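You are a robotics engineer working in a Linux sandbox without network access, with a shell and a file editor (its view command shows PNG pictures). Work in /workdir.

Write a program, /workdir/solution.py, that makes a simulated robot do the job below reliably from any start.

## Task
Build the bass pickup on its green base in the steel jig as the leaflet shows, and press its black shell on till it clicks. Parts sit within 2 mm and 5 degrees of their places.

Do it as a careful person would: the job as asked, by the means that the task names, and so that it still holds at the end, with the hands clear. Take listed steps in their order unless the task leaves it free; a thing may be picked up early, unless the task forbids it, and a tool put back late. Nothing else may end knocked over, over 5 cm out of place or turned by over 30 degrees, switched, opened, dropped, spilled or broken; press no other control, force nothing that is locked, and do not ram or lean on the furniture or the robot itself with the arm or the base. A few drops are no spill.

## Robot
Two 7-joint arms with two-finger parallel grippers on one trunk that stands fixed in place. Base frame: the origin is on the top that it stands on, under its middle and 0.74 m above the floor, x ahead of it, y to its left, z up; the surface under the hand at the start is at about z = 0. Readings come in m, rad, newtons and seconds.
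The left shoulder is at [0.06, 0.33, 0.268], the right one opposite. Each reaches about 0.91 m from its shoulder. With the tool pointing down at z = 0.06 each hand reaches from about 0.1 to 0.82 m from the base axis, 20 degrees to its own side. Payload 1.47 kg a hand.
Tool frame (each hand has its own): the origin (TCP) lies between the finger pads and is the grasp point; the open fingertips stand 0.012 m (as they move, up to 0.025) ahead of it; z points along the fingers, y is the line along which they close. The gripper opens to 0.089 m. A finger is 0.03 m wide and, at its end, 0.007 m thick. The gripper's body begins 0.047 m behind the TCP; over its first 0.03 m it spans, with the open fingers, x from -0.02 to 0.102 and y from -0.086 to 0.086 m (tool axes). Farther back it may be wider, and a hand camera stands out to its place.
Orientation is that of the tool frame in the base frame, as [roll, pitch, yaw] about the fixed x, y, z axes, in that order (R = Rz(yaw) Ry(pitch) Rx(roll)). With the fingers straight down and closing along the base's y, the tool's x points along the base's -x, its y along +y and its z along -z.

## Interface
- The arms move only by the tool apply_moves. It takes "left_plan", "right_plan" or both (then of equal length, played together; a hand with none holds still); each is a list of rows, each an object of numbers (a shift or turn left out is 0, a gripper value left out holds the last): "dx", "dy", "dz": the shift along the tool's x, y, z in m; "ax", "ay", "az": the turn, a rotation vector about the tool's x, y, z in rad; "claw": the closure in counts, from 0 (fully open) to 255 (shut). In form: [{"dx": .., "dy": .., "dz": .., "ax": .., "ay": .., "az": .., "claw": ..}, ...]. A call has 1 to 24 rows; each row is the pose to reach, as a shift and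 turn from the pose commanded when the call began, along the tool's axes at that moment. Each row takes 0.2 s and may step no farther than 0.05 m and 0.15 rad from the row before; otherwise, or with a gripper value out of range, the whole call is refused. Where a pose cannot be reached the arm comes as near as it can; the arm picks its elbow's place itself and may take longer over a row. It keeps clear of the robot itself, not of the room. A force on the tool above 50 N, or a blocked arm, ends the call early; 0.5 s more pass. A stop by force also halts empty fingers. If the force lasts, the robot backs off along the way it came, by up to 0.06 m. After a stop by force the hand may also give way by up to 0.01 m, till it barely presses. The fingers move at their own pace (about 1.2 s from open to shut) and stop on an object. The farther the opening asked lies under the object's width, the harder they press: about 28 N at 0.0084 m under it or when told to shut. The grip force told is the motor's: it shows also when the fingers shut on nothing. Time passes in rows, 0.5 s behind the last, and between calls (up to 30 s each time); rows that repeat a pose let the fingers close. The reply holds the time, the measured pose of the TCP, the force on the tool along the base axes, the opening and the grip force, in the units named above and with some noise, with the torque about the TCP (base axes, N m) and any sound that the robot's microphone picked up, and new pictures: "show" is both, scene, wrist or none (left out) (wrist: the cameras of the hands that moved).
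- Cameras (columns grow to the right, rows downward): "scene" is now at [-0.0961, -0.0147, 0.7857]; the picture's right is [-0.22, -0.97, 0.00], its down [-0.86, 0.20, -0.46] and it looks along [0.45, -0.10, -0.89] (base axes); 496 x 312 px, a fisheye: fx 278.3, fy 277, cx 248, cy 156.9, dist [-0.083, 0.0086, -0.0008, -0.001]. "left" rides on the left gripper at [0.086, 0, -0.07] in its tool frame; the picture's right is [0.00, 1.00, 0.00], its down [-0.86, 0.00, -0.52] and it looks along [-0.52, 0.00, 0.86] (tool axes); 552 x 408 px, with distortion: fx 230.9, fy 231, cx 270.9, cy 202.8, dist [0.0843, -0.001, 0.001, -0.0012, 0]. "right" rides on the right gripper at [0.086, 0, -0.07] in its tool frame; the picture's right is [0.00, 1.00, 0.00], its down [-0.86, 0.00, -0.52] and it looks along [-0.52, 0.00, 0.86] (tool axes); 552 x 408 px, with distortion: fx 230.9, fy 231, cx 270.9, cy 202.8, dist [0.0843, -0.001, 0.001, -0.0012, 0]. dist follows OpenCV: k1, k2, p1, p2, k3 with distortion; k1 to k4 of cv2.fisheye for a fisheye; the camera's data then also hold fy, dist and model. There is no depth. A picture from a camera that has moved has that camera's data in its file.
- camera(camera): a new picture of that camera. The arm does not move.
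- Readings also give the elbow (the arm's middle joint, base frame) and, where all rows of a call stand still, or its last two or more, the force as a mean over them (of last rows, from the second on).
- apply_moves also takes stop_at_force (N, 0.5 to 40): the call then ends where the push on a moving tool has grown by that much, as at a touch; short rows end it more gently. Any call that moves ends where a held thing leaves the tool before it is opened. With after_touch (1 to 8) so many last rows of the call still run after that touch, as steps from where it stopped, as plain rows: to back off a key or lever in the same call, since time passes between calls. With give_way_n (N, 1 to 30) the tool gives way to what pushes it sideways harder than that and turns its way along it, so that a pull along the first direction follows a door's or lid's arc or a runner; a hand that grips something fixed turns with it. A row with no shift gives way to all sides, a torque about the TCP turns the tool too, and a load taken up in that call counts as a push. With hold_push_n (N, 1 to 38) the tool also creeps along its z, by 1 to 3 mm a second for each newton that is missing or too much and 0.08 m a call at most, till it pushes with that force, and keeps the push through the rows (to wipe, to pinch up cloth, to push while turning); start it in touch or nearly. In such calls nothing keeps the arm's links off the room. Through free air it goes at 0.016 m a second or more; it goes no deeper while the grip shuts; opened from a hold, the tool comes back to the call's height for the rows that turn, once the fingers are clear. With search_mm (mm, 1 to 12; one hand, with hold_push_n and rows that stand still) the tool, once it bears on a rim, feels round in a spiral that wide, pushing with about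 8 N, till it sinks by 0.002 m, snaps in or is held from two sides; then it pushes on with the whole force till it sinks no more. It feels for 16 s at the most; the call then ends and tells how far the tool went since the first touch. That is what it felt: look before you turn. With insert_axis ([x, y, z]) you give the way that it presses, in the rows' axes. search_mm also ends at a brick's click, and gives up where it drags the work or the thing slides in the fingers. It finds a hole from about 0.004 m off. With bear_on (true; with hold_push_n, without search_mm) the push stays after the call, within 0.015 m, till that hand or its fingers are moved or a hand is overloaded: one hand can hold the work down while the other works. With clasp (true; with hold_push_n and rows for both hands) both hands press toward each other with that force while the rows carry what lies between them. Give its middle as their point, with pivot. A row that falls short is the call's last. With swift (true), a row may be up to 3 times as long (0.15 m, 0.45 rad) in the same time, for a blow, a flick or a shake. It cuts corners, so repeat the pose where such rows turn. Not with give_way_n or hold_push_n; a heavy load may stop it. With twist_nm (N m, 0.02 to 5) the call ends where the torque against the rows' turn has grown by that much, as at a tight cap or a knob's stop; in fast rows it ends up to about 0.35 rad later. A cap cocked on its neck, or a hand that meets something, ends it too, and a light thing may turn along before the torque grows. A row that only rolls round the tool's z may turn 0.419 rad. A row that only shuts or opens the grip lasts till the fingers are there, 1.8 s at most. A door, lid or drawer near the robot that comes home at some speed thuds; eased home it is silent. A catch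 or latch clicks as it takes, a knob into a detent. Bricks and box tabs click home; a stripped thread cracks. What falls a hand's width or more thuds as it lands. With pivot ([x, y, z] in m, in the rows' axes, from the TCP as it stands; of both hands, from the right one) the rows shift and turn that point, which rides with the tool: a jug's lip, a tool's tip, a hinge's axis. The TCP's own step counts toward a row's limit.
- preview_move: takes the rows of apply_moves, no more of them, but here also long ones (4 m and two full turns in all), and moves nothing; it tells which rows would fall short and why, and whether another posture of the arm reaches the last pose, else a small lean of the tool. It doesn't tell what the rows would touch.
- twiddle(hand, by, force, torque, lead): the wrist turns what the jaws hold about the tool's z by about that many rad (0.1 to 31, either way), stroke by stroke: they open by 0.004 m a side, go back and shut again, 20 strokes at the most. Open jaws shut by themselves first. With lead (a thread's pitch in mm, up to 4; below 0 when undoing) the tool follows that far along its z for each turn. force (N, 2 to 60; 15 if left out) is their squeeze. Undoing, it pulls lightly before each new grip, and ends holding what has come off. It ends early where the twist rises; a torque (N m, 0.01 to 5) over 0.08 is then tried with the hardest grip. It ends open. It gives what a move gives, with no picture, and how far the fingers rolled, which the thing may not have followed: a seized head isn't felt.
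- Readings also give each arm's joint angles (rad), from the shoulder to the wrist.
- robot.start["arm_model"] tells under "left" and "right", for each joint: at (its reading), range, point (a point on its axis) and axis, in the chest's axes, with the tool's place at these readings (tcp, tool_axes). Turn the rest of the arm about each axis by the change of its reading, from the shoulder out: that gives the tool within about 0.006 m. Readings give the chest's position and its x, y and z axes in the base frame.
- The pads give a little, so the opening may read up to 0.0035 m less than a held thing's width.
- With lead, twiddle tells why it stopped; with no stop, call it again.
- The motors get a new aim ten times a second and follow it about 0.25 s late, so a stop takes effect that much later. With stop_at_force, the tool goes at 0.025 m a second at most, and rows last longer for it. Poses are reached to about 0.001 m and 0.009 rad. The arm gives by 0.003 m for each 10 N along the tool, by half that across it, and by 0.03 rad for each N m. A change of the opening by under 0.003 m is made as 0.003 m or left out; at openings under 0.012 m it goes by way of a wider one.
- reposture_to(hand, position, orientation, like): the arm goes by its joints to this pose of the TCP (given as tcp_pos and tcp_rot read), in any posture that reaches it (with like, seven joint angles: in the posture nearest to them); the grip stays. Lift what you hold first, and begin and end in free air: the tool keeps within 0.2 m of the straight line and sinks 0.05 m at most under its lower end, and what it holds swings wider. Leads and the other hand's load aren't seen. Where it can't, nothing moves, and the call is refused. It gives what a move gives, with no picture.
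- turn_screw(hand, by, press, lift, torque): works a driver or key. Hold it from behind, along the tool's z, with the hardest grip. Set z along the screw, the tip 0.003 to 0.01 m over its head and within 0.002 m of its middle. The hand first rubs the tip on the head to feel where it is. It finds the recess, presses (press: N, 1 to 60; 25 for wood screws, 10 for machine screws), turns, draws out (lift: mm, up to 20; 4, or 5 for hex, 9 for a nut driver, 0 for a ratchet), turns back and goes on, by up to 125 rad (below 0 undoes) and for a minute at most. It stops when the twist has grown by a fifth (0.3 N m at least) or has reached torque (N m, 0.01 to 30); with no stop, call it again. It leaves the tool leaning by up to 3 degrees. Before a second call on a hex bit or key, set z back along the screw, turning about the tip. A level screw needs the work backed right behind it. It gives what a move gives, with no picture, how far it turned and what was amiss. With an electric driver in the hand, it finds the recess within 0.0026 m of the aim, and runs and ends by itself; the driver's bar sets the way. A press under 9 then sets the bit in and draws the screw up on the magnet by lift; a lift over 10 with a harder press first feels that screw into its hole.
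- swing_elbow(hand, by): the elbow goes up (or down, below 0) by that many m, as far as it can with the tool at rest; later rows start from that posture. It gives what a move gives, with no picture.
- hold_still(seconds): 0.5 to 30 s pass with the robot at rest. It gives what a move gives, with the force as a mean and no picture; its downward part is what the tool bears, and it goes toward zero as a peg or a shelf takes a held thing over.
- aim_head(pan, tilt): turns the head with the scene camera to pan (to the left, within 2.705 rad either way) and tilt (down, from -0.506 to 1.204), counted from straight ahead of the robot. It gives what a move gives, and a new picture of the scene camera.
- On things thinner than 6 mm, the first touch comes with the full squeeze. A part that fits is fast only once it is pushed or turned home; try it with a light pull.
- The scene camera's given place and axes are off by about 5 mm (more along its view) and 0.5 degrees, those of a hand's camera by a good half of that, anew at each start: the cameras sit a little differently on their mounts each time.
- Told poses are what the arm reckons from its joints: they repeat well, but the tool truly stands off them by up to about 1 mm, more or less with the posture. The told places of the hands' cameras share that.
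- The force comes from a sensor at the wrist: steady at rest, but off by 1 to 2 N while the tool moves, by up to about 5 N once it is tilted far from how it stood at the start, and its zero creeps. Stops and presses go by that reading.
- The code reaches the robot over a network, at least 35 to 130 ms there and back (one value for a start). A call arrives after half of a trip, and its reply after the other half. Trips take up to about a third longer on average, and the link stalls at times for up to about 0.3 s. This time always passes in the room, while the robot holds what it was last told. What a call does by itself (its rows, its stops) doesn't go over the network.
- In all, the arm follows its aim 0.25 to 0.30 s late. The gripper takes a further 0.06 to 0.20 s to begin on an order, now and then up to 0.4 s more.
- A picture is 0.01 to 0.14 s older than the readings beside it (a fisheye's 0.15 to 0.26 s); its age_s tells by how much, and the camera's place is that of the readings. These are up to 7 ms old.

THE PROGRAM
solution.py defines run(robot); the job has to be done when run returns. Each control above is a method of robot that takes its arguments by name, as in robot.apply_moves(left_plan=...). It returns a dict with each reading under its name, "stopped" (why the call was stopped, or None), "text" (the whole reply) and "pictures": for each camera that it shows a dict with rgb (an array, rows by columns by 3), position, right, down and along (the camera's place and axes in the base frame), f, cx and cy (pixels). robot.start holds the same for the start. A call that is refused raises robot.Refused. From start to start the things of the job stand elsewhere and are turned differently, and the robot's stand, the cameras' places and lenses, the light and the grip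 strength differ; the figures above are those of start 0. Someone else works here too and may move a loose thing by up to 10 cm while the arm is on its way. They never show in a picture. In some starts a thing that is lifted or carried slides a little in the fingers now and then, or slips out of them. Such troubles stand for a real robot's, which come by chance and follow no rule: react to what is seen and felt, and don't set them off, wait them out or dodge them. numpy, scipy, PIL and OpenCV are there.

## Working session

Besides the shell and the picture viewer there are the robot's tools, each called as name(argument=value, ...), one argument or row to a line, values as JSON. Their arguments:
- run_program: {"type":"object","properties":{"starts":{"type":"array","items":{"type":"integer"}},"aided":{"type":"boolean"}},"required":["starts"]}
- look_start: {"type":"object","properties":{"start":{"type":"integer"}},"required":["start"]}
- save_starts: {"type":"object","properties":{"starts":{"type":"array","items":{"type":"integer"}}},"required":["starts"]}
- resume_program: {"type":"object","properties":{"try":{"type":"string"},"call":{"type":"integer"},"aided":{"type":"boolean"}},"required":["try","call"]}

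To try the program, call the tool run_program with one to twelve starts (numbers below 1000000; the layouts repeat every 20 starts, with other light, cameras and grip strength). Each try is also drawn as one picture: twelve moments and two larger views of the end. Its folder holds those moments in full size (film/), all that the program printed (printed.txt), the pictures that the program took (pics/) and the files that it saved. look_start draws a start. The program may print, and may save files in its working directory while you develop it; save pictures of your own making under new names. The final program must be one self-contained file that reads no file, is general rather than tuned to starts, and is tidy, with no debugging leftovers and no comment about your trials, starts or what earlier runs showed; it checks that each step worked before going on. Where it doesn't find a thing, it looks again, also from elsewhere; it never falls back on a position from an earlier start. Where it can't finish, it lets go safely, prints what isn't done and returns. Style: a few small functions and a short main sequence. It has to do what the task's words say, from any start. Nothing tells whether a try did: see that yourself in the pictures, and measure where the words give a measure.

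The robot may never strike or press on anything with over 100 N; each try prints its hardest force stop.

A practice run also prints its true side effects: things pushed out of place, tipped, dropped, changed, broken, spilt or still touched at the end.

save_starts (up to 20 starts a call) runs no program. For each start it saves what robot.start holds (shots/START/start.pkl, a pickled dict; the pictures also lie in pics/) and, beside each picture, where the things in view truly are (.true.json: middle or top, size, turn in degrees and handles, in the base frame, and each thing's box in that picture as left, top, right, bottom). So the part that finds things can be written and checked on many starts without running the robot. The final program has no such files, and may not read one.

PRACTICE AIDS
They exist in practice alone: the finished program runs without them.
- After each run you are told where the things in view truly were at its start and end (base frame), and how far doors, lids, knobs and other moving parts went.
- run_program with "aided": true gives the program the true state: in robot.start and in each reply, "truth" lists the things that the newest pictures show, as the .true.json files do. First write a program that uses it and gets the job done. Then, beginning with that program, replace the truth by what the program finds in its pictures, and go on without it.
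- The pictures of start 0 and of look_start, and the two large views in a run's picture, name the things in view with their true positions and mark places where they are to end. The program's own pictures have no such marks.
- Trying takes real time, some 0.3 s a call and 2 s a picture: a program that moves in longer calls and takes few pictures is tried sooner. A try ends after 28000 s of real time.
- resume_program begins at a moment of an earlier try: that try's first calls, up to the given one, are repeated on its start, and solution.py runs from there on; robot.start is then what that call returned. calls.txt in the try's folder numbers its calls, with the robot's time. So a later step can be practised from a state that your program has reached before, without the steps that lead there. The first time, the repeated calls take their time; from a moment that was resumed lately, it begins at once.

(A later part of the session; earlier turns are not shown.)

View /workdir/tmp/a.png

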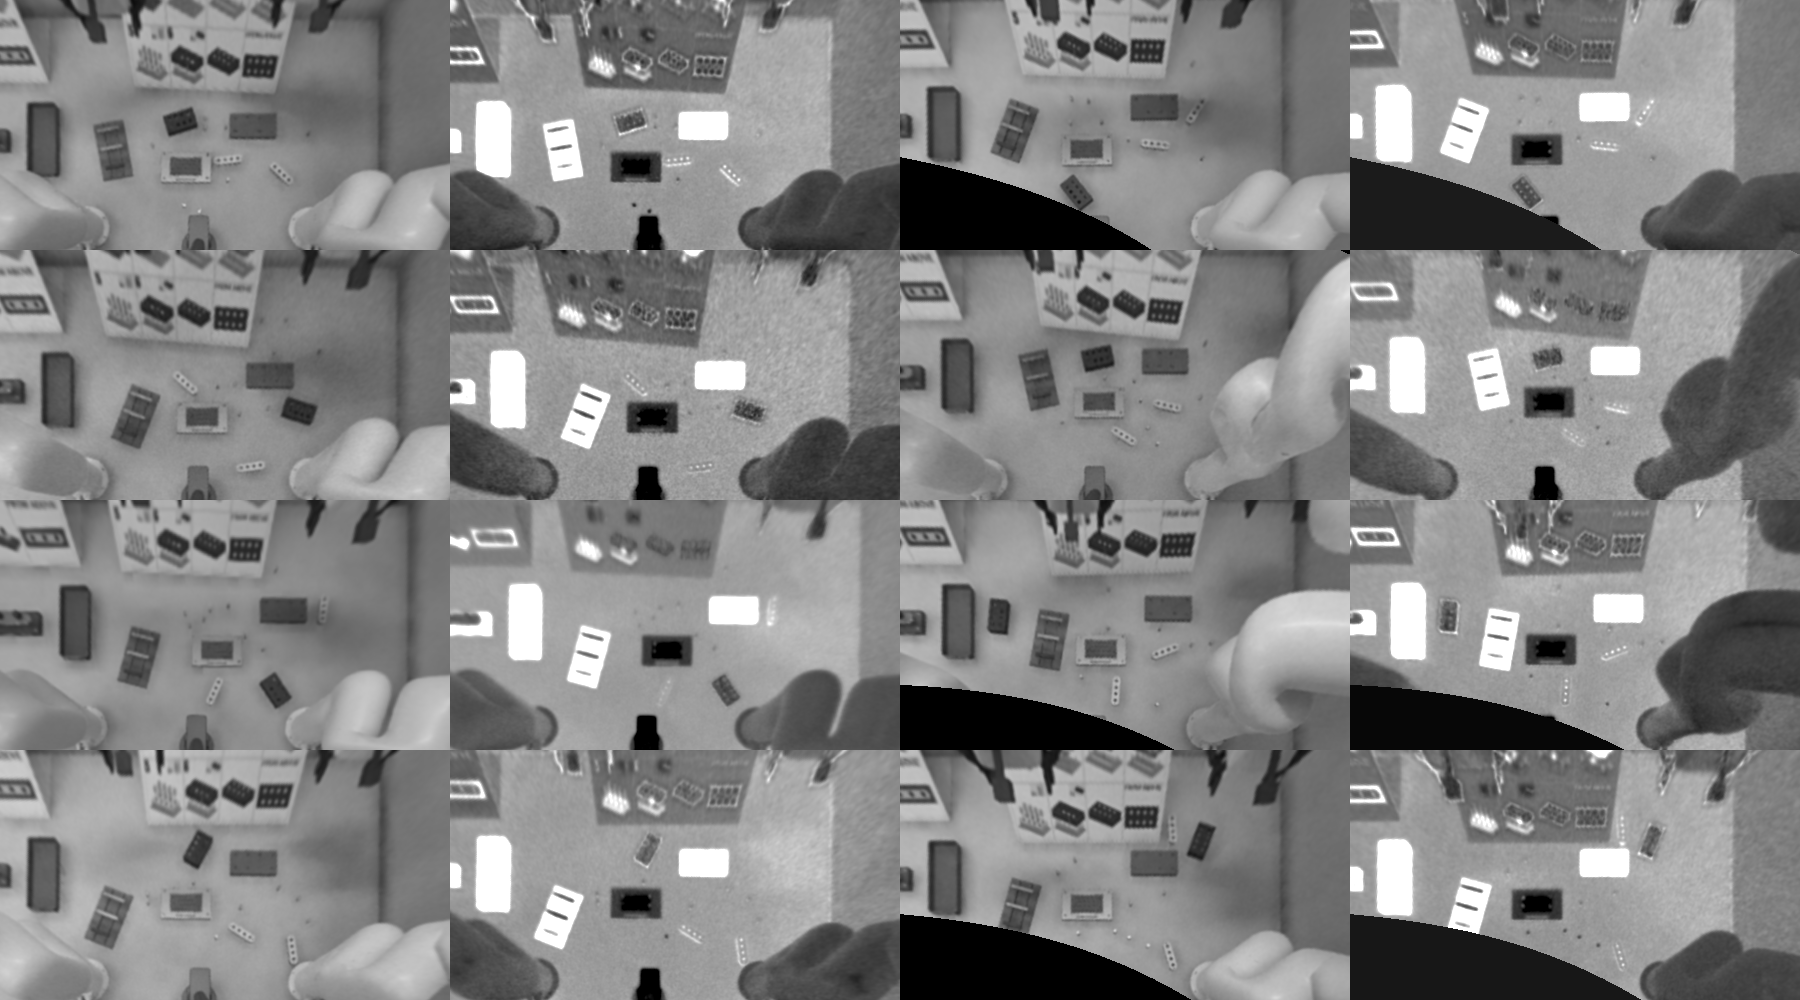

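```bash
cd /workdir && ls -la . src dev runs && cat src/00_head.py src/10_arm.py
```

```text
.:
total 52
drwxr-xr-x  9 agent agent  4096 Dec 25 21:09 .
drwxr-xr-x 22 root  root   4096 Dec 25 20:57 ..
drwxr-xr-x  2 agent agent  4096 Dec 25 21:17 dev
drwxr-xr-x  2 agent agent  4096 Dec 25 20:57 pics
drwxr-xr-x  6 agent agent  4096 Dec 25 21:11 runs
drwxr-xr-x 22 agent agent  4096 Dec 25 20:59 shots
-rw-r--r--  1 agent agent 14992 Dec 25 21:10 solution.py
drwxr-xr-x  2 agent agent  4096 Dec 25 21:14 src
drwxr-xr-x  3 agent agent  4096 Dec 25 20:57 start0
drwxr-xr-x  2 agent agent  4096 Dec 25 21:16 tmp

dev:
total 56
drwxr-xr-x 2 agent agent 4096 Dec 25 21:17 .
drwxr-xr-x 9 agent agent 4096 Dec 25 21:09 ..
-rw-r--r-- 1 agent agent 1623 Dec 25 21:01 base.py
-rw-r--r-- 1 agent agent 1561 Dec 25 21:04 cam.py
-rw-r--r-- 1 agent agent 1150 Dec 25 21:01 ex1.py
-rw-r--r-- 1 agent agent 1846 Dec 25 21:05 ex2.py
-rw-r--r-- 1 agent agent 1863 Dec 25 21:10 ex3.py
-rw-r--r-- 1 agent agent  535 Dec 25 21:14 geo1.py
-rw-r--r-- 1 agent agent 1179 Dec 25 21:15 geo2.py
-rw-r--r-- 1 agent agent 2827 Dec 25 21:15 geo3.py
-rw-r--r-- 1 agent agent 1447 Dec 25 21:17 geofit.py
-rw-r--r-- 1 agent agent 1153 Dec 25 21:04 kin.py
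-rw-r--r-- 1 agent agent 1459 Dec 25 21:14 lib.py
-rw-r--r-- 1 agent agent  762 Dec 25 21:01 mont.py

runs:
total 24
drwxr-xr-x 6 agent agent 4096 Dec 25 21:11 .
drwxr-xr-x 9 agent agent 4096 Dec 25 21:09 ..
drwxr-xr-x 4 agent agent 4096 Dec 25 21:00 002_start0
drwxr-xr-x 4 agent agent 4096 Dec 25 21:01 003_start0
drwxr-xr-x 4 agent agent 4096 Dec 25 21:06 004_start0
drwxr-xr-x 4 agent agent 4096 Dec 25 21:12 005_start0

src:
total 36
drwxr-xr-x 2 agent agent 4096 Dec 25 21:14 .
drwxr-xr-x 9 agent agent 4096 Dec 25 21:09 ..
-rw-r--r-- 1 agent agent 1313 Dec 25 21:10 00_head.py
-rw-r--r-- 1 agent agent 4797 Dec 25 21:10 10_arm.py
-rw-r--r-- 1 agent agent 7019 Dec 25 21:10 20_hand.py
-rw-r--r-- 1 agent agent 5873 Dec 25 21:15 30_view.py
"""Build the bass pickup in its jig: keeper bars, ferrite bar, coils, pole pieces, shell."""
import cv2
import numpy as np
from scipy.spatial.transform import Rotation

MM = 0.001
UP = np.array([0.0, 0.0, 1.0])


class Trouble(Exception):
    """A step did not work out."""


def turn(vector):
    return Rotation.from_rotvec(vector).as_matrix()


def wrapped(angle):
    return (angle + np.pi) % (2 * np.pi) - np.pi


def frame(position, yaw=0.0, axes=None):
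    pose = np.eye(4)
    pose[:3, :3] = turn(yaw * UP) if axes is None else axes
    pose[:3, 3] = position
    return pose


def downward(position, yaw, lean=0.0):
    """Tool pose with the fingers down and the camera's side toward yaw."""
    return frame(position, axes=turn(yaw * UP) @ turn([np.pi, 0, 0]) @ turn([0, lean, 0]))


def shifted(pose, shift):
    return frame(pose[:3, 3] + shift, axes=pose[:3, :3])


def carry(pose, points):
    return np.asarray(points) @ pose[:3, :3].T + pose[:3, 3]


def heading(pose):
    return np.arctan2(pose[1, 0], pose[0, 0])


def step_between(a, b):
    """Shift and turn from pose a to pose b, in a's axes."""
    step = np.linalg.inv(a) @ b
    return np.r_[step[:3, 3], Rotation.from_matrix(step[:3, :3]).as_rotvec()]


def stepped(pose, step):
    return pose @ frame(step[:3], axes=turn(step[3:]))


# ---------------------------------------------------------------- arms

# Balls round the upright right arm: the joint that carries each, its place from the shoulder, its radius.
ARM_BALLS = np.array([
    [0, 0, 0, -.21, .055], [0, 0, 0, -.14, .05], [0, 0, 0, -.07, .05], [1, 0, 0, 0, .055],
    [2, 0, .078, 0, .052], [2, 0, .07, .09, .05], [2, 0, .005, .11, .052], [2, 0, 0, .18, .048],
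    [3, .02, 0, .24, .05], [3, .052, -.01, .293, .055], [4, .052, -.068, .293, .05],
    [4, .015, -.066, .335, .048], [4, -.025, -.058, .385, .05], [4, -.025, 0, .40, .05],
    [5, -.025, 0, .48, .045], [5, -.025, -.02, .55, .045], [5, -.025, -.05, .63, .04],
    [6, -.025, 0, .635, .042], [6, -.095, 0, .635, .042], [6, -.101, 0, .70, .042]])
# Balls round the shut hand, in the tool frame; the first column spreads them with the opening.
HAND_BALLS = np.array([
    [0, 0, 0, -.135, .042], [0, 0, .018, -.085, .032], [0, 0, -.018, -.085, .032],
    [0, .086, 0, -.077, .024], [0, .06, 0, -.115, .018],
    [.4, 0, .028, -.042, .022], [-.4, 0, -.028, -.042, .022],
    [.5, 0, .01, -.012, .015], [-.5, 0, -.01, -.012, .015]])
FULL_OPENING = 0.089


def tip_reach(opening):
    """How far the fingertips stand ahead of the TCP at this opening."""
    return -0.0297 + np.sqrt(0.055 ** 2 - (opening / 2 - 0.009) ** 2)


class Chain:
    """Kinematics of one arm, for many postures at once."""

    def __init__(self, start, side):
        model, chest = start["arm_model"][side], np.array(start["chest position"])
        self.limits = np.array(model["range"])
        self.points, self.axes = np.array(model["point"]) + chest, np.array(model["axis"])
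        upright = self.links(-np.array([model["at"]]))[0]
        self.tool = upright[7] @ frame(model["tcp"] + chest, axes=np.array(model["tool_axes"]).T)
        self.points = np.array([carry(t, p) for t, p in zip(upright, self.points)])
        self.axes = np.array([t[:3, :3] @ a for t, a in zip(upright, self.axes)])
        self.shoulder = self.points[0]
        self.arm_balls = ARM_BALLS[:, 1:4] * [1, 1 if side == "right" else -1, 1] + self.shoulder

    def links(self, q):
        links = [np.tile(np.eye(4), (len(q), 1, 1))]
        for point, axis, angles in zip(self.points, self.axes, q.T):
            joint = links[0].copy()
            joint[:, :3, :3] = turn(angles[:, None] * axis)
            joint[:, :3, 3] = point - joint[:, :3, :3] @ point
            links.append(links[-1] @ joint)
        return np.stack(links, 1)

    def tools(self, q):
        return self.links(q)[:, 7] @ self.tool

    def solve(self, q, goals, rounds=25):
        """The postures next to q that reach the goals, and whether they do."""
        for _ in range(rounds):
            links = self.links(q)
            tool = links[:, 7] @ self.tool
            twist = Rotation.from_matrix(goals[..., :3, :3] @ tool[:, :3, :3].mT).as_rotvec()
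            miss = np.c_[goals[..., :3, 3] - tool[:, :3, 3], twist * 0.3]
            axes = np.einsum("njab,jb->nja", links[:, :7, :3, :3], self.axes)
            points = np.einsum("njab,jb->nja", links[:, :7, :3, :3], self.points) + links[:, :7, :3, 3]
            rates = np.concatenate([np.cross(axes, tool[:, None, :3, 3] - points), axes * 0.3], 2)
            change = (rates @ np.linalg.solve(rates.mT @ rates + 1e-5 * np.eye(6), miss[..., None]))[..., 0]
            q = q + change / np.maximum(1, 2.5 * np.abs(change).max(1, keepdims=True))
        return q, np.abs(miss).max(1) < 0.5 * MM

    def postures(self, goal):
        """Postures with the elbow up that reach the goal, swung to either side."""
        sense, way = self.axes[0, 2], goal[:3, 3] - self.shoulder
        swing, lean = (g.ravel() for g in np.meshgrid(np.linspace(-2.4, 2.4, 13), [-0.6, -0.2, 0.2, 0.6]))
        bearing = np.arctan2(way[1], way[0])
        seeds = np.tile([0, 0, 0, 2.2, 0, 0.8, 0.0], (len(swing), 1))
        seeds[:, 0], seeds[:, 1], seeds[:, 2] = sense * (bearing - swing), lean, sense * swing
        seeds[:, 6] = sense * wrapped(bearing - heading(goal))
        q, reached = self.solve(seeds, goal)
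        middle = self.limits.mean(1)
        q = middle + wrapped(q - middle)
        return q[reached & (self.slack(q) > 0.06)]

    def slack(self, q):
        return np.minimum(q - self.limits[:, 0], self.limits[:, 1] - q).min(-1)

    def balls(self, q, opening):
        links = self.links(q)
        owners = links[:, ARM_BALLS[:, 0].astype(int)]
        arm = np.einsum("nsab,sb->nsa", owners[..., :3, :3], self.arm_balls) + owners[..., :3, 3]
        tool = links[:, 7] @ self.tool
        hand = (HAND_BALLS[:, 1:4] + np.outer(HAND_BALLS[:, 0], [0, opening, 0])) @ tool[:, :3, :3].mT
        return np.concatenate([arm, hand + tool[:, None, :3, 3]], 1), np.r_[ARM_BALLS[:, 4], HAND_BALLS[:, 4]]
```

```bash
cd /workdir && cat src/20_hand.py src/30_view.py dev/lib.py dev/ex3.py
```

```text
class Room:
    """What the arms must keep off: the head's post, the side wall and the leaflets."""

    POST = np.array([[0, 0, z, .035] for z in np.arange(0, .3, .04)]
                    + [[-.1 * f, 0, .3 + .48 * f, .04] for f in np.linspace(0, 1, 12)])

    def __init__(self, wall, leaflets):
        self.wall, self.leaflets = wall, leaflets

    def distance(self, points):
        gaps = [points[..., 1] - self.wall, ball_gap(points, self.POST[:, :3], self.POST[:, 3])]
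        for foot in self.leaflets:
            depth, side, height = np.moveaxis(carry(np.linalg.inv(foot), points), -1, 0)
            outside = np.stack([0.454 * height - 0.891 * depth, np.abs(side) - 0.21, height - 0.265])
            gaps.append(np.linalg.norm(np.maximum(outside, 0), axis=0) + np.minimum(outside.max(0), 0))
        return np.min(gaps, 0)


def ball_gap(points, centres, radii):
    return (np.linalg.norm(points[..., None, :] - centres, axis=-1) - radii).min(-1)


class Hand:
    """One arm with its gripper and camera."""

    def __init__(self, robot, side):
        self.robot, self.side, self.chain = robot, side, Chain(robot.start, side)
        self.room = self.other = None
        self.read(robot.start)
        self.aim = self.pose

    def read(self, reply):
        side = self.side
        self.pose = frame(reply[side + "_tcp_pos"], axes=Rotation.from_euler("xyz", reply[side + "_tcp_rot"]).as_matrix())
        self.joints = np.array(reply[side + "_joint angles"])
        self.opening, self.force = reply[side + "_width"], np.array(reply[side + "_ft_force"])
        self.reply = reply

    def clearance(self, q, opening):
        """The least gap between this arm and anything tall, for each posture."""
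        centres, radii = self.chain.balls(q, opening)
        others, other_radii = self.other.chain.balls(self.other.joints[None], self.other.opening)
        gaps = np.minimum(self.room.distance(centres), ball_gap(centres, others[0], other_radii) - 0.01)
        wrist = len(ARM_BALLS) - 4
        gaps[:, wrist:] = np.minimum(gaps[:, wrist:], ball_gap(centres[:, wrist:], centres[:, None, :7], radii[:7]))
        return (gaps - radii)[:, 4:].min(1)

    def options(self, goal, opening, below=None):
        """Postures for the goal, the best first, with their costs; below is a pose to go on to."""
        q = self.chain.postures(goal)
        if not len(q):
            return q, np.zeros(0), np.zeros(0)
        gap, slack = self.clearance(q, opening), self.chain.slack(q)
        if below is not None:
            lower, reached = self.chain.solve(q, below, 6)
            gap = np.where(reached, np.minimum(gap, self.clearance(lower, opening)), -1)
            slack = np.minimum(slack, self.chain.slack(lower))
        cost = (100 * np.maximum(0.04 - gap, 0) + 8 * np.maximum(0.25 - slack, 0) + np.abs(q[:, 4])
                + 0.1 * np.abs(q[:, 2]) + 0.15 * np.abs(q - self.joints)[:, :3].max(1))
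        order = [i for i in np.argsort(cost) if slack[i] > 0.04 and gap[i] > -0.005]
        return q[order], cost[order], gap[order]

    def route(self, goal, posture, via):
        """Postures along straight lines through via to the goal."""
        corners = np.array([self.pose[:3, 3], *via, goal[:3, 3]])
        along = np.r_[0, np.cumsum(np.linalg.norm(np.diff(corners, axis=0), axis=1) + 1e-6)]
        share = np.linspace(0, 1, 25)
        q = self.joints + np.outer(share, posture - self.joints)
        poses = self.chain.tools(q)
        poses[:, :3, 3] = np.transpose([np.interp(share * along[-1], along, c) for c in corners.T])
        q, reached = self.chain.solve(q, poses, 6)
        return q if reached.all() and self.chain.slack(q).min() > 0.02 else None

    def legs(self, route, opening):
        """The fewest stops on a route between which the joints can go straight, and the gap kept."""
        places = self.chain.tools(route)[:, :3, 3]
        for count in (1, 2, 3, 4, 6, 12):
            stops = np.arange(0, len(route), (len(route) - 1) // count)
            q = np.transpose([np.interp(np.arange(len(route)), stops, joint) for joint in route[stops].T])
            stray = self.chain.tools(q)[:, :3, 3] - places
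            gap = self.clearance(q, opening).min()
            if stray[:, 2].min() > -0.005 and np.abs(stray).max() < 0.08 and gap > self.clearance(route, opening).min() - 0.01:
                break
        return route[stops[1:]], gap

    def travel(self, goal, below=None):
        """Go through free air to the goal, in a posture and on a way that keep clear of the room."""
        postures, _, gaps = self.options(goal, self.opening, below)
        here = self.clearance(self.joints[None], self.opening)[0]
        middle = (self.pose[:3, 3] + goal[:3, 3]) / 2
        detours = [[], *([middle + way] for way in ([-.08, 0, 0], [.08, 0, 0], [0, 0, .08], [.16, 0, .04], [-.12, 0, .1]))]
        best = None
        for via in detours:
            for posture, end in list(zip(postures, gaps))[:16:2]:
                route = self.route(goal, posture, via)
                if route is not None:
                    stops, gap = self.legs(route, self.opening)
                    if gap > min(0.02, here - 0.003, end - 0.003):
                        return self.follow(stops, goal)
                    if best is None or gap > best[1]:
                        best = stops, gap
        if best is None or best[1] < min(0.003, here - 0.003):
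            raise Trouble(f"the {self.side} hand has no free way to {goal[:3, 3].round(3)}")
        self.follow(best[0], goal)

    def follow(self, stops, goal):
        for posture, pose in zip(stops, [*self.chain.tools(stops)[:-1], goal]):
            try:
                self.read(self.robot.reposture_to(
                    hand=self.side, position=pose[:3, 3].tolist(), like=posture.tolist(),
                    orientation=Rotation.from_matrix(pose[:3, :3]).as_euler("xyz").tolist()))
            except self.robot.Refused as refusal:
                raise Trouble(f"the {self.side} arm cannot go on: {refusal}")
            self.aim = self.pose if self.reply["stopped"] else pose
            if self.reply["stopped"]:
                raise Trouble(self.reply["stopped"])

    def move(self, goal, pace=0.02, opening=None, rest=0, **manner):
        """Go straight to a near pose, pace metres a row; tells why the move was stopped, if it was."""
        step = step_between(self.aim, goal)
        count = int(min(24 - rest, 1 + max(np.linalg.norm(step[:3]) / pace, np.linalg.norm(step[3:]) / 0.12)))
        shares = [*np.linspace(0, 1, count + 1)[1:], *[1] * rest]
        rows = [dict(zip(("dx", "dy", "dz", "ax", "ay", "az"), (step * share).tolist())) for share in shares]
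        if opening is not None:
            rows = [dict(row, claw=255 * (1 - opening / FULL_OPENING)) for row in rows]
        self.read(self.robot.apply_moves(**{self.side + "_plan": rows}, **manner))
        self.aim = self.pose if self.reply["stopped"] else goal
        return self.reply["stopped"]


# ---------------------------------------------------------------- pictures

LIGHT, GREEN, WARM = range(3)


class View:
    """A picture and its camera; mount is the correction to the camera's told pose."""

    def __init__(self, picture, mount=np.zeros(6)):
        self.rgb, self.lens = picture["rgb"], picture
        self.told = frame(picture["position"], axes=np.transpose([picture[k] for k in ("right", "down", "along")]))
        self.camera = stepped(self.told, mount)
        red, green, blue = np.moveaxis(cv2.GaussianBlur(self.rgb.astype(np.float32), (0, 0), 0.7), -1, 0)
        total = red + green + blue + 30
        self.tones = np.dstack([total / np.median(total), 3 * (2 * green - red - blue) / total, 3 * (red - blue) / total])

    def pixels(self, points):
        """Where points, given in the camera's axes, fall in the picture; far outside if unseen."""
        x, y, z = np.moveaxis(points, -1, 0)
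        k = self.lens["dist"]
        if self.lens["model"] == "fisheye":
            radius = np.hypot(x, y) + 1e-9
            angle = np.arctan2(radius, z)
            scale = angle * np.polyval([*k[3::-1], 1], angle ** 2) / radius
            u, v = x * scale, y * scale
        else:
            x, y = x / np.maximum(z, 1e-3), y / np.maximum(z, 1e-3)
            r2 = np.minimum(x * x + y * y, 4)
            scale = np.polyval([k[4], k[1], k[0], 1], r2)
            u = x * scale + 2 * k[2] * x * y + k[3] * (r2 + 2 * x * x)
            v = y * scale + 2 * k[3] * x * y + k[2] * (r2 + 2 * y * y)
        return np.stack([self.lens["f"] * u + self.lens["cx"], self.lens["fy"] * v + self.lens["cy"]], -1)

    def project(self, points):
        return self.pixels(carry(np.linalg.inv(self.camera), points))

    def sample(self, image, pixels):
        pixels = np.clip(pixels, -9, 9999).astype(np.float32)
        return cv2.remap(image, pixels[..., 0], pixels[..., 1], cv2.INTER_CUBIC, borderValue=[np.nan] * 3)


class Outline:
    """Points on a thing's edges, each with the ways along and across its edge, and the tone
    that rises across it (sign 1), falls (-1) or does either (0). Sizes are given in mm."""

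    def __init__(self):
        self.points, self.along, self.across = (np.zeros((0, 3)) for _ in range(3))
        self.tone, self.sign = np.zeros(0, int), np.zeros(0)

    def add(self, points, along, across, tone, sign):
        for name, value in (("points", points * MM), ("along", along), ("across", across)):
            setattr(self, name, np.r_[getattr(self, name), np.broadcast_to(value, points.shape)])
        self.tone, self.sign = np.r_[self.tone, [tone] * len(points)], np.r_[self.sign, [sign] * len(points)]

    def line(self, a, b, across, tone, sign, count=20):
        self.add(np.linspace(a, b, count), np.subtract(b, a) / np.linalg.norm(np.subtract(b, a)), across, tone, sign)

    def ring(self, centre, radius, tone, sign, count=24):
        angles = np.linspace(0, 2 * np.pi, count, endpoint=False)
        outward = np.c_[np.cos(angles), np.sin(angles), 0 * angles]
        self.add(centre + radius * outward, np.cross(UP, outward), outward, tone, sign)


def find_edges(view, outline, pose, reach):
    """For an outline at a pose in the camera's axes: where its edges are seen within reach pixels,
    the picture's direction across each, and how strong each is."""
    at, ahead, beside = (view.pixels(carry(pose, outline.points + 0.2 * MM * way))
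                         for way in (0, outline.along, outline.across))
    normal = (ahead - at) @ [[0, 1], [-1, 0]]
    normal *= np.sign(np.sum(normal * (beside - at), 1, keepdims=True)) / (np.linalg.norm(normal, axis=1, keepdims=True) + 1e-9)
    offsets = np.arange(-reach - 1, reach + 1.01, 0.25)
    index = np.arange(len(at))
    profile = view.sample(view.tones, at[:, None] + offsets[:, None] * normal[:, None])[index, :, outline.tone]
    slope = np.nan_to_num(profile[:, 6:] - profile[:, :-6])
    slope = np.where(outline.sign[:, None] == 0, np.abs(slope), slope * outline.sign[:, None])
    peak = 1 + np.argmax(slope[:, 1:-1] * np.exp(-0.5 * (offsets[4:-4] / reach) ** 2), 1)
    near = np.clip(peak[:, None] + np.arange(-3, 4), 0, slope.shape[1] - 1)
    curve, tilt, strength = np.polyfit(np.arange(-3, 4) * 0.25, slope[index[:, None], near].T, 2)
    nudge = -tilt / (2 * np.minimum(curve, -1e-9))
    strength = np.where((np.abs(nudge) < 0.8) & ~np.isnan(profile).any(1), strength, 0)
    return at + (offsets[peak + 3] + np.clip(nudge, -1, 1))[:, None] * normal, normal, strength


def fit(outline, views, poses_of, spread, reaches=(5, 3, 2, 1.5)):
    """Fit numbers, a priori 0 +- spread, so that the outline lies on its edges in all views.
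    poses_of(numbers) gives its pose in each camera's axes. Also tells the share of edges met."""
    numbers = np.zeros(len(spread))
    for reach in reaches:
        found = [find_edges(view, outline, pose, reach) for view, pose in zip(views, poses_of(numbers * spread))]
        trust = np.clip(np.concatenate([strength for _, _, strength in found]) / 0.08 - 0.3, 0, 1)

        def misses(trial):
            return np.concatenate([np.sum((view.pixels(carry(pose, outline.points)) - at) * normal, 1)
                                   for view, pose, (at, normal, _) in zip(views, poses_of(trial * spread), found)])

        miss = misses(numbers)
        rates = np.transpose([misses(numbers + 0.01 * unit) - miss for unit in np.eye(len(spread))]) / 0.01
        change = np.zeros(len(spread))
        for scale in reach * np.array([1, 0.6, 0.4, 0.3, 0.25]):
            weight = trust / (1 + ((miss + rates @ change) / scale) ** 2) ** 2
            change = -np.linalg.solve(rates.T * weight @ rates + np.eye(len(spread)), rates.T @ (weight * miss) + numbers)
        numbers = numbers + change
    return numbers * spread, np.mean(trust * (np.abs(miss + rates @ change) < 0.8))


import sys,glob,pickle,json
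sys.path.insert(0,'/workdir/dev')
import cam
from cam import load
import numpy as np, cv2
np.set_printoptions(precision=3,suppress=True,linewidth=170)
for f in sorted(glob.glob('/workdir/src/*.py')): exec(open(f).read())
def overlay(view, outline, pose, S=4, pad=25, reach=1.5):
    at=view.pixels(carry(pose,outline.points)); e,n,st=find_edges(view,outline,pose,reach)
    x0,y0=np.maximum(at.min(0)-pad,0).astype(int); x1,y1=np.minimum(at.max(0)+pad,view.rgb.shape[1::-1]).astype(int)
    im=cv2.resize((255*(view.rgb[y0:y1,x0:x1]/255.)**0.7).astype(np.uint8),None,fx=S,fy=S,interpolation=cv2.INTER_CUBIC)
    for a,b,s in zip(at,e,st):
        cv2.circle(im,tuple(np.round(((a-[x0,y0])+.5)*S-.5).astype(int)),1,(255,0,0) if s>0.04 else (0,0,255),-1)
    return im[::-1,::-1].copy()
def tile(ims,out,cols=3):
    H=max(i.shape[0] for i in ims); W=max(i.shape[1] for i in ims)
    ims=[cv2.copyMakeBorder(np.ascontiguousarray(i),0,H-i.shape[0],0,W-i.shape[1],cv2.BORDER_CONSTANT) for i in ims]
    while len(ims)%cols: ims.append(ims[0]*0)
    cv2.imwrite(out,np.vstack([np.hstack(ims[i:i+cols]) for i in range(0,len(ims),cols)])[...,::-1])
def topv(view,pose,hx,hy,z,res,gam=0.7):
    X,Y=np.meshgrid(np.arange(-hx,hx,res),np.arange(hy,-hy,-res))
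    uv=view.project(carry(pose,np.stack([X,Y,0*X+z],-1)*MM)).astype(np.float32)
    return (255*(cv2.remap(view.rgb,uv[...,0],uv[...,1],cv2.INTER_CUBIC)/255.)**gam).astype(np.uint8)
def run(robot):
    np.set_printoptions(precision=3,suppress=True,linewidth=150)
    L,R=Hand(robot,'left'),Hand(robot,'right'); L.other,R.other=R,L
    L.room=R.room=Room(-0.53,[frame([0.475,-0.015,0],np.radians(-3))])
    def T(h,p,yaw,lean=0,pic=True):
        t=h.reply['t']
        try: h.travel(downward(p,yaw,lean))
        except Trouble as e: print('TROUBLE',e); return
        print(h.side,p,yaw,lean,'dt',round(h.reply['t']-t,1),h.joints,(step_between(h.aim,h.pose)*1000).round(1),h.clearance(h.joints[None],h.opening))
        if pic: robot.camera(camera=h.side)
    T(R,[0.38,-0.33,0.2],2.0)
    T(L,[0.3,0.04,0.15],2.6)
    for yaw in (np.pi,2.2,np.pi/2,0.8,0,-0.8,-np.pi/2):
        T(L,[0.241,0.04,0.075],yaw)
        T(L,np.array([0.241,0.04,0.075])-0.04*np.array([np.cos(yaw),np.sin(yaw),0]),yaw)
    T(L,[0.25,0.04,0.2],0,-0.6)
    T(L,[0.2,0.15,0.3],0.7,-0.9)
    T(L,[0.2,0.15,0.1],0.7,-0.5)
    T(L,[0.3,0.1,0.1],1.0)
    rng=np.random.default_rng(0); home=L.aim
    for size in (10,3,1,0.4):
        E=[]
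        for i in range(8):
            L.move(shifted(home,rng.uniform(-1,1,3)*size*MM))
            e=step_between(L.aim,L.pose)*1000; E.append(e)
        print(size); print(np.round(E,1).T)
    for pace in (0.01,0.002):
      E=[]
      for i in range(6):
        L.move(shifted(home,[0,0,0.02])); L.move(home,pace=pace); E.append(step_between(L.aim,L.pose)*1000)
      print('down',pace); print(np.round(E,1).T)
    E=[]
    for i in range(4):
        L.move(home); E.append(step_between(L.aim,L.pose)*1000)
    print('null'); print(np.round(E,1).T)
    for yaw in (0,1.2,2.6,-1.4):
        T(L,np.array([0.263,-0.085,0.045])-0.02*np.array([np.cos(yaw),np.sin(yaw),0]),yaw)
    T(L,[0.3,0.0,0.08],2.6,pic=False)
    for yaw in (3.1,1.7,-1.4):
        T(L,np.array([0.374,0.057,0.07])-0.02*np.array([np.cos(yaw),np.sin(yaw),0]),yaw)
```

```bash
cd /workdir && cat dev/geo3.py dev/geofit.py dev/geo2.py dev/cam.py dev/mont.py dev/base.py; ls start0/pics; ls shots/0 shots/0/pics
```

```text
from geofit import *
fs=['005_start0/pics/%03d_left.png'%i for i in (121,124,127,129)]+['003_start0/pics/%03d_left.png'%i for i in (29,17)]
VC=[View(load('/workdir/runs/'+f)) for f in fs]
fs=['005_start0/pics/%03d_left.png'%i for i in (7,9,11,13,16,18,20,22,25,27,29,31,34,36)]+['003_start0/pics/017_left.png','004_start0/pics/067_left.png','004_start0/pics/079_left.png']
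VJ=[View(load('/workdir/runs/'+f)) for f in fs]
P0=frame([0.241,0.04,0],np.radians(-90))
def sides(hx,hy,c=(0,0),trim=2):
    for n,t,a,b in (([1,0,0],[0,1,0],hx,hy),([-1,0,0],[0,1,0],hx,hy),([0,1,0],[1,0,0],hy,hx),([0,-1,0],[1,0,0],hy,hx)):
        n,t=np.array(n,float),np.array(t,float); m=np.array([*c,0])+n*a
        yield m-t*(b-trim),m+t*(b-trim),n
def jig(d,eye,use='bplnk'):
    o=Outline()
    if 'b' in use:
      for a,b,n in sides(d['bx'],d['by']): o.line(a+UP*d['bz'],b+UP*d['bz'],n,GREEN,-1,30)
    if 'p' in use:
      for k,(a,b,n) in enumerate(sides(d['px'],d['py'],(d['pcx'],d['pcy']))):
        if (eye-P_(k))@n<0: o.line(a+UP*d['pz'],b+UP*d['pz'],n,WARM,1,30)
    if 'l' in use:
      for k,(a,b,n) in enumerate(sides(d['lx'],d['ly'],(d['pcx'],d['lc']),1.5)): o.line(a+UP*d['lz'],b+UP*d['lz'],n,WARM,-1,4 if k<2 else 20)
    if 'n' in use:
      for sx in (-1,1):
        for sy in (-1,1):
            c=np.array([sx*d['nx'],sy*d['ny'],0]); s=np.cross(UP,eye-np.array([sx*38.5,sy*12,0])); s/=np.linalg.norm(s)
            for k in (-1,1): o.line(c+k*s*d['nr']+UP*21,c+k*s*d['nr']+UP*29,k*s,WARM,-1,8)
    if 'k' in use:
      for k,(hx,hy,cy) in enumerate(((d['kx'],d['ky'],d['kc']),(d['kx'],d['ky'],-d['kc']),(d['fx'],d['fy'],0))):
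        for j,(a,b,n) in enumerate(sides(hx,hy,(0,cy))):
            if (eye-np.array([[34,0,0],[-34,0,0],[0,17,0],[0,-17,0]][j]))@n<-40: o.line(a+UP*d['kz'],b+UP*d['kz'],n,LIGHT,1,4 if j<2 else 16)
    return o
def P_(k): return np.array([[72,0,0],[-72,0,0],[0,43,0],[0,-43,0]][k])
def items(d):
    o=Outline()
    for i in (-1.5,-.5,.5,1.5): circ(o,[i*19,0,12],d['r'],LIGHT,1)
    for s in (-1,1): circ(o,[s*38.5,0,12],d['rp'],LIGHT,1,n=12)
    out=[(v,o,frame([d['x']*MM,d['y']*MM,d['cz']*MM],np.radians(d['yaw']))) for v in VC]
    for v in VJ:
        out.append((v,jig(d,carry(np.linalg.inv(P0),v.told[:3,3])/MM),frame([d['jx']*MM,d['jy']*MM,0],np.radians(d['jyaw']))))
    return out
if __name__=='__main__':
    m=np.load('/workdir/tmp/m0.npy')*1e3
    d,G=geofit(items,dict({'m%d'%i:m[i] for i in range(6)},x=263.8,y=-85.9,yaw=96.6,cz=0,r=4.84,rp=1.66,jx=241.3,jy=39.8,jyaw=-90,bx=46,by=26,bz=14,px=72,py=43,pz=12,pcx=0,pcy=0,lx=34,ly=4.3,lc=-37,lz=12,nx=38.5,ny=12,nr=1.5,kx=34,ky=5,kc=12,fx=29,fy=6,kz=16.5),dict(MS,cz=0.01),reaches=(4,2,1.5,1.5))
    pickle.dump(d,open('/workdir/tmp/jig.pkl','wb'))
    tile([overlay(*G[i],S=3,pad=8) for i in (6,7,10,11,15,19)],'/workdir/tmp/a.png',3)
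from lib import *
from scipy.optimize import least_squares
def geofit(items, x0, sig, reaches=(7,4,2,1.5,1.5)):
    """items(x) -> list of (view, outline, world pose); x includes mount keys m0..m5 (mm, mrad)."""
    keys=list(x0); x=np.array([x0[k] for k in keys],float); X0=x.copy(); S=np.array([sig.get(k,3.) for k in keys])
    def get(x):
        d=dict(zip(keys,x)); m=np.array([d['m%d'%i] for i in range(6)])*1e-3
        return [(v,o,np.linalg.inv(stepped(v.told,m))@P) for v,o,P in items(d)]
    for reach in reaches:
        F=[find_edges(v,o,P,reach) for v,o,P in get(x)]
        def res(x):
            return np.concatenate([np.sum((v.pixels(carry(P,o.points))-f[0])*f[1],1)*np.clip(f[2]/0.08-0.3,0,1) for (v,o,P),f in zip(get(x),F)]+[(x-X0)/S*0.5])
        r=least_squares(res,x,loss='cauchy',f_scale=reach/4,diff_step=None,x_scale=1.0); x=r.x
    sd=np.sqrt(np.diag(np.linalg.inv(r.jac.T@r.jac)))*0.3
    print({k:(round(a,2),round(b,2)) for k,a,b in zip(keys,x.tolist(),sd.tolist())}, 'med',np.median(np.abs(r.fun[r.fun!=0])))
    return dict(zip(keys,x)),get(x)
def L(a,b,n):
    a,b=np.array(a,float)*MM,np.array(b,float)*MM
    return np.linspace(a,b,n),(b-a)/np.linalg.norm(b-a)
def circ(o,c,r,*looks,n=24):
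    a=np.linspace(0,2*np.pi,n,endpoint=False); out=np.c_[np.cos(a),np.sin(a),0*a]
    o.add(np.array(c)+r*out,np.cross(UP,out),out,*looks)
M0={'m%d'%i:0 for i in range(6)}; MS={'m0':3,'m1':3,'m2':3,'m3':6,'m4':6,'m5':6}
from geofit import *
fs=['005_start0/pics/%03d_left.png'%i for i in (121,124,127,129)]+['003_start0/pics/%03d_left.png'%i for i in (29,17,15)]
V=[View(load('/workdir/runs/'+f)) for f in fs]
def items(d):
    o=Outline()
    for i in (-1.5,-.5,.5,1.5): circ(o,[i*d['pitch'],0,d['z']],d['r'],LIGHT,1)
    for s in (-1,1): circ(o,[s*d['pin'],0,d['z']],d['rp'],LIGHT,1,n=12)
    return [(v,o,frame([d['x']*MM,d['y']*MM,0],np.radians(d['yaw']))) for v in V]
d,G=geofit(items,dict(M0,x=263,y=-85,yaw=97,pitch=19,r=5,pin=38.5,rp=1.8,z=12),dict(MS,z=0.01))
m=np.array([d['m%d'%i] for i in range(6)])*1e-3
np.save('/workdir/tmp/m0.npy',m)
V=[View(load('/workdir/runs/005_start0/pics/%03d_left.png'%i),m) for i in (9,18,27,36)]+[View(load('/workdir/runs/003_start0/pics/017_left.png'),m),View(load('/workdir/runs/004_start0/pics/067_left.png'),m)]
P0=frame([0.241,0.04,0],np.radians(-90))
ims=[topv(v,P0,78,50,15,0.17) for v in V]
for im in ims:
    for x in range(-70,71,10): cv2.line(im,(int((x+78)/.17),0),(int((x+78)/.17),8+8*(x==0)),(255,0,0),1)
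    for y in range(-40,41,10): cv2.line(im,(0,int((50-y)/.17)),(8+8*(y==0),int((50-y)/.17)),(255,0,0),1)
tile(ims,'/workdir/tmp/a.png',2)
import numpy as np, cv2, json
def load(path):
    d=json.load(open(path.replace('.png','.json')))
    d['rgb']=cv2.imread(path)[...,::-1].copy()
    for k in ('position','right','down','along','dist'): d[k]=np.array(d[k],float)
    return d
def proj(c,P):
    P=np.asarray(P,float)
    v=(P-c['position'])@np.array([c['right'],c['down'],c['along']]).T
    k=c['dist']
    if c['model']=='fisheye':
        r=np.hypot(v[...,0],v[...,1])+1e-12; t=np.arctan2(r,v[...,2]); t2=t*t
        s=t*(1+t2*(k[0]+t2*(k[1]+t2*(k[2]+t2*k[3]))))/r
        x,y=v[...,0]*s,v[...,1]*s
    else:
        z=np.maximum(v[...,2],1e-4)
        a,b=v[...,0]/z,v[...,1]/z; r2=a*a+b*b
        s=1+r2*(k[0]+r2*(k[1]+r2*k[4]))
        x=a*s+2*k[2]*a*b+k[3]*(r2+2*a*a); y=b*s+k[2]*(r2+2*b*b)+2*k[3]*a*b
        bad=(r2>3)|(v[...,2]<1e-3); x=np.where(bad,-9,x)
    return np.stack([c['f']*x+c['cx'],c['fy']*y+c['cy']],-1)
def ray(c,uv):
    uv=np.asarray(uv,float).reshape(-1,1,2)
    K=np.array([[c['f'],0,c['cx']],[0,c['fy'],c['cy']],[0,0,1]])
    n=cv2.fisheye.undistortPoints(uv,K,c['dist']) if c['model']=='fisheye' else cv2.undistortPointsIter(uv,K,c['dist'],None,None,(3,30,1e-9))
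    n=n.reshape(-1,2)
    return n[:,:1]*c['right']+n[:,1:]*c['down']+c['along']
def hit(c,uv,z):
    r=ray(c,uv); return c['position']+r*((z-c['position'][2])/r[:,2:])
def top(c,x0,x1,y0,y1,z,res):
    X,Y=np.meshgrid(np.arange(x1,x0,-res),np.arange(y1,y0,-res),indexing='ij')
    uv=proj(c,np.stack([X,Y,X*0+z],-1)).astype(np.float32)
    return cv2.remap(c['rgb'],uv[...,0],uv[...,1],cv2.INTER_CUBIC)
import sys, cv2, numpy as np
def mont(files, out, cols=2, scale=1.5, rot=True):
    ims=[]
    for f in files:
        im=cv2.imread(f)
        if rot and 'scene' not in f: im=im[::-1,::-1].copy()
        im=cv2.resize(im,None,fx=scale,fy=scale,interpolation=cv2.INTER_CUBIC)
        cv2.putText(im,f.split('/')[-1],(5,20),0,0.6,(0,255,255),2)
        ims.append(im)
    H=max(i.shape[0] for i in ims); W=max(i.shape[1] for i in ims)
    ims=[cv2.copyMakeBorder(i,0,H-i.shape[0],0,W-i.shape[1],cv2.BORDER_CONSTANT) for i in ims]
    while len(ims)%cols: ims.append(ims[0]*0)
    cv2.imwrite(out,np.vstack([np.hstack(ims[i:i+cols]) for i in range(0,len(ims),cols)]))
if __name__=='__main__':
    mont(sys.argv[4:],sys.argv[1],int(sys.argv[2]),float(sys.argv[3]))
import numpy as np, cv2, pickle
from scipy.spatial.transform import Rotation as Rot

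def down(yaw, lean=0.0):
    """Tool pointing down; yaw = heading of the tool's x axis; lean about tool y."""
    return (Rot.from_euler('z', yaw) * Rot.from_euler('x', np.pi) * Rot.from_euler('y', lean)).as_matrix()

class Rig:
    def __init__(s, robot):
        s.r = robot; s.last = robot.start
    def pose(s, h):
        return np.array(s.last[h+'_tcp_pos']), Rot.from_euler('xyz', s.last[h+'_tcp_rot']).as_matrix()
    def rows(s, h, p, R, step=0.04, turn=0.12):
        p0, R0 = s.pose(h)
        d = R0.T @ (np.array(p) - p0)
        a = Rot.from_matrix(R0.T @ R).as_rotvec()
        n = int(max(1, np.ceil(np.linalg.norm(d)/step), np.ceil(np.linalg.norm(a)/turn)))
        return [dict(zip(('dx','dy','dz','ax','ay','az'), map(float, np.r_[d, a]*(i+1)/n))) for i in range(n)]
    def go(s, h, p, R, claw=None, step=0.04, **kw):
        while True:
            rows = s.rows(h, p, R, step)
            done = len(rows) <= 24
            rows = rows[:24]
            if claw is not None:
                for r in rows: r['claw'] = claw
            s.last = s.r.apply_moves(**{h+'_plan': rows}, **kw)
            if done or s.last['stopped']: break
        q, Q = s.pose(h)
        print(h, 'go', np.round(p,4), 'err', np.round((q-p)*1000,1), np.round(np.degrees(Rot.from_matrix(Q@R.T).as_rotvec()),2), 'F', s.last[h+'_ft_force'], 'w', s.last[h+'_width'], 'q', s.last[h+'_joint angles'], 'el', s.last[h+'_elbow'], s.last['stopped'])
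        return s.last
    def pic(s, cam):
        return s.r.camera(camera=cam)['pictures'][cam]
000_left.json
000_left.png
000_right.json
000_right.png
000_scene.json
000_scene.png
shots/0:
pics
start.pkl

shots/0/pics:
000_left.json
000_left.png
000_left.true.json
000_right.json
000_right.png
000_right.true.json
000_scene.json
000_scene.png
000_scene.true.json
```

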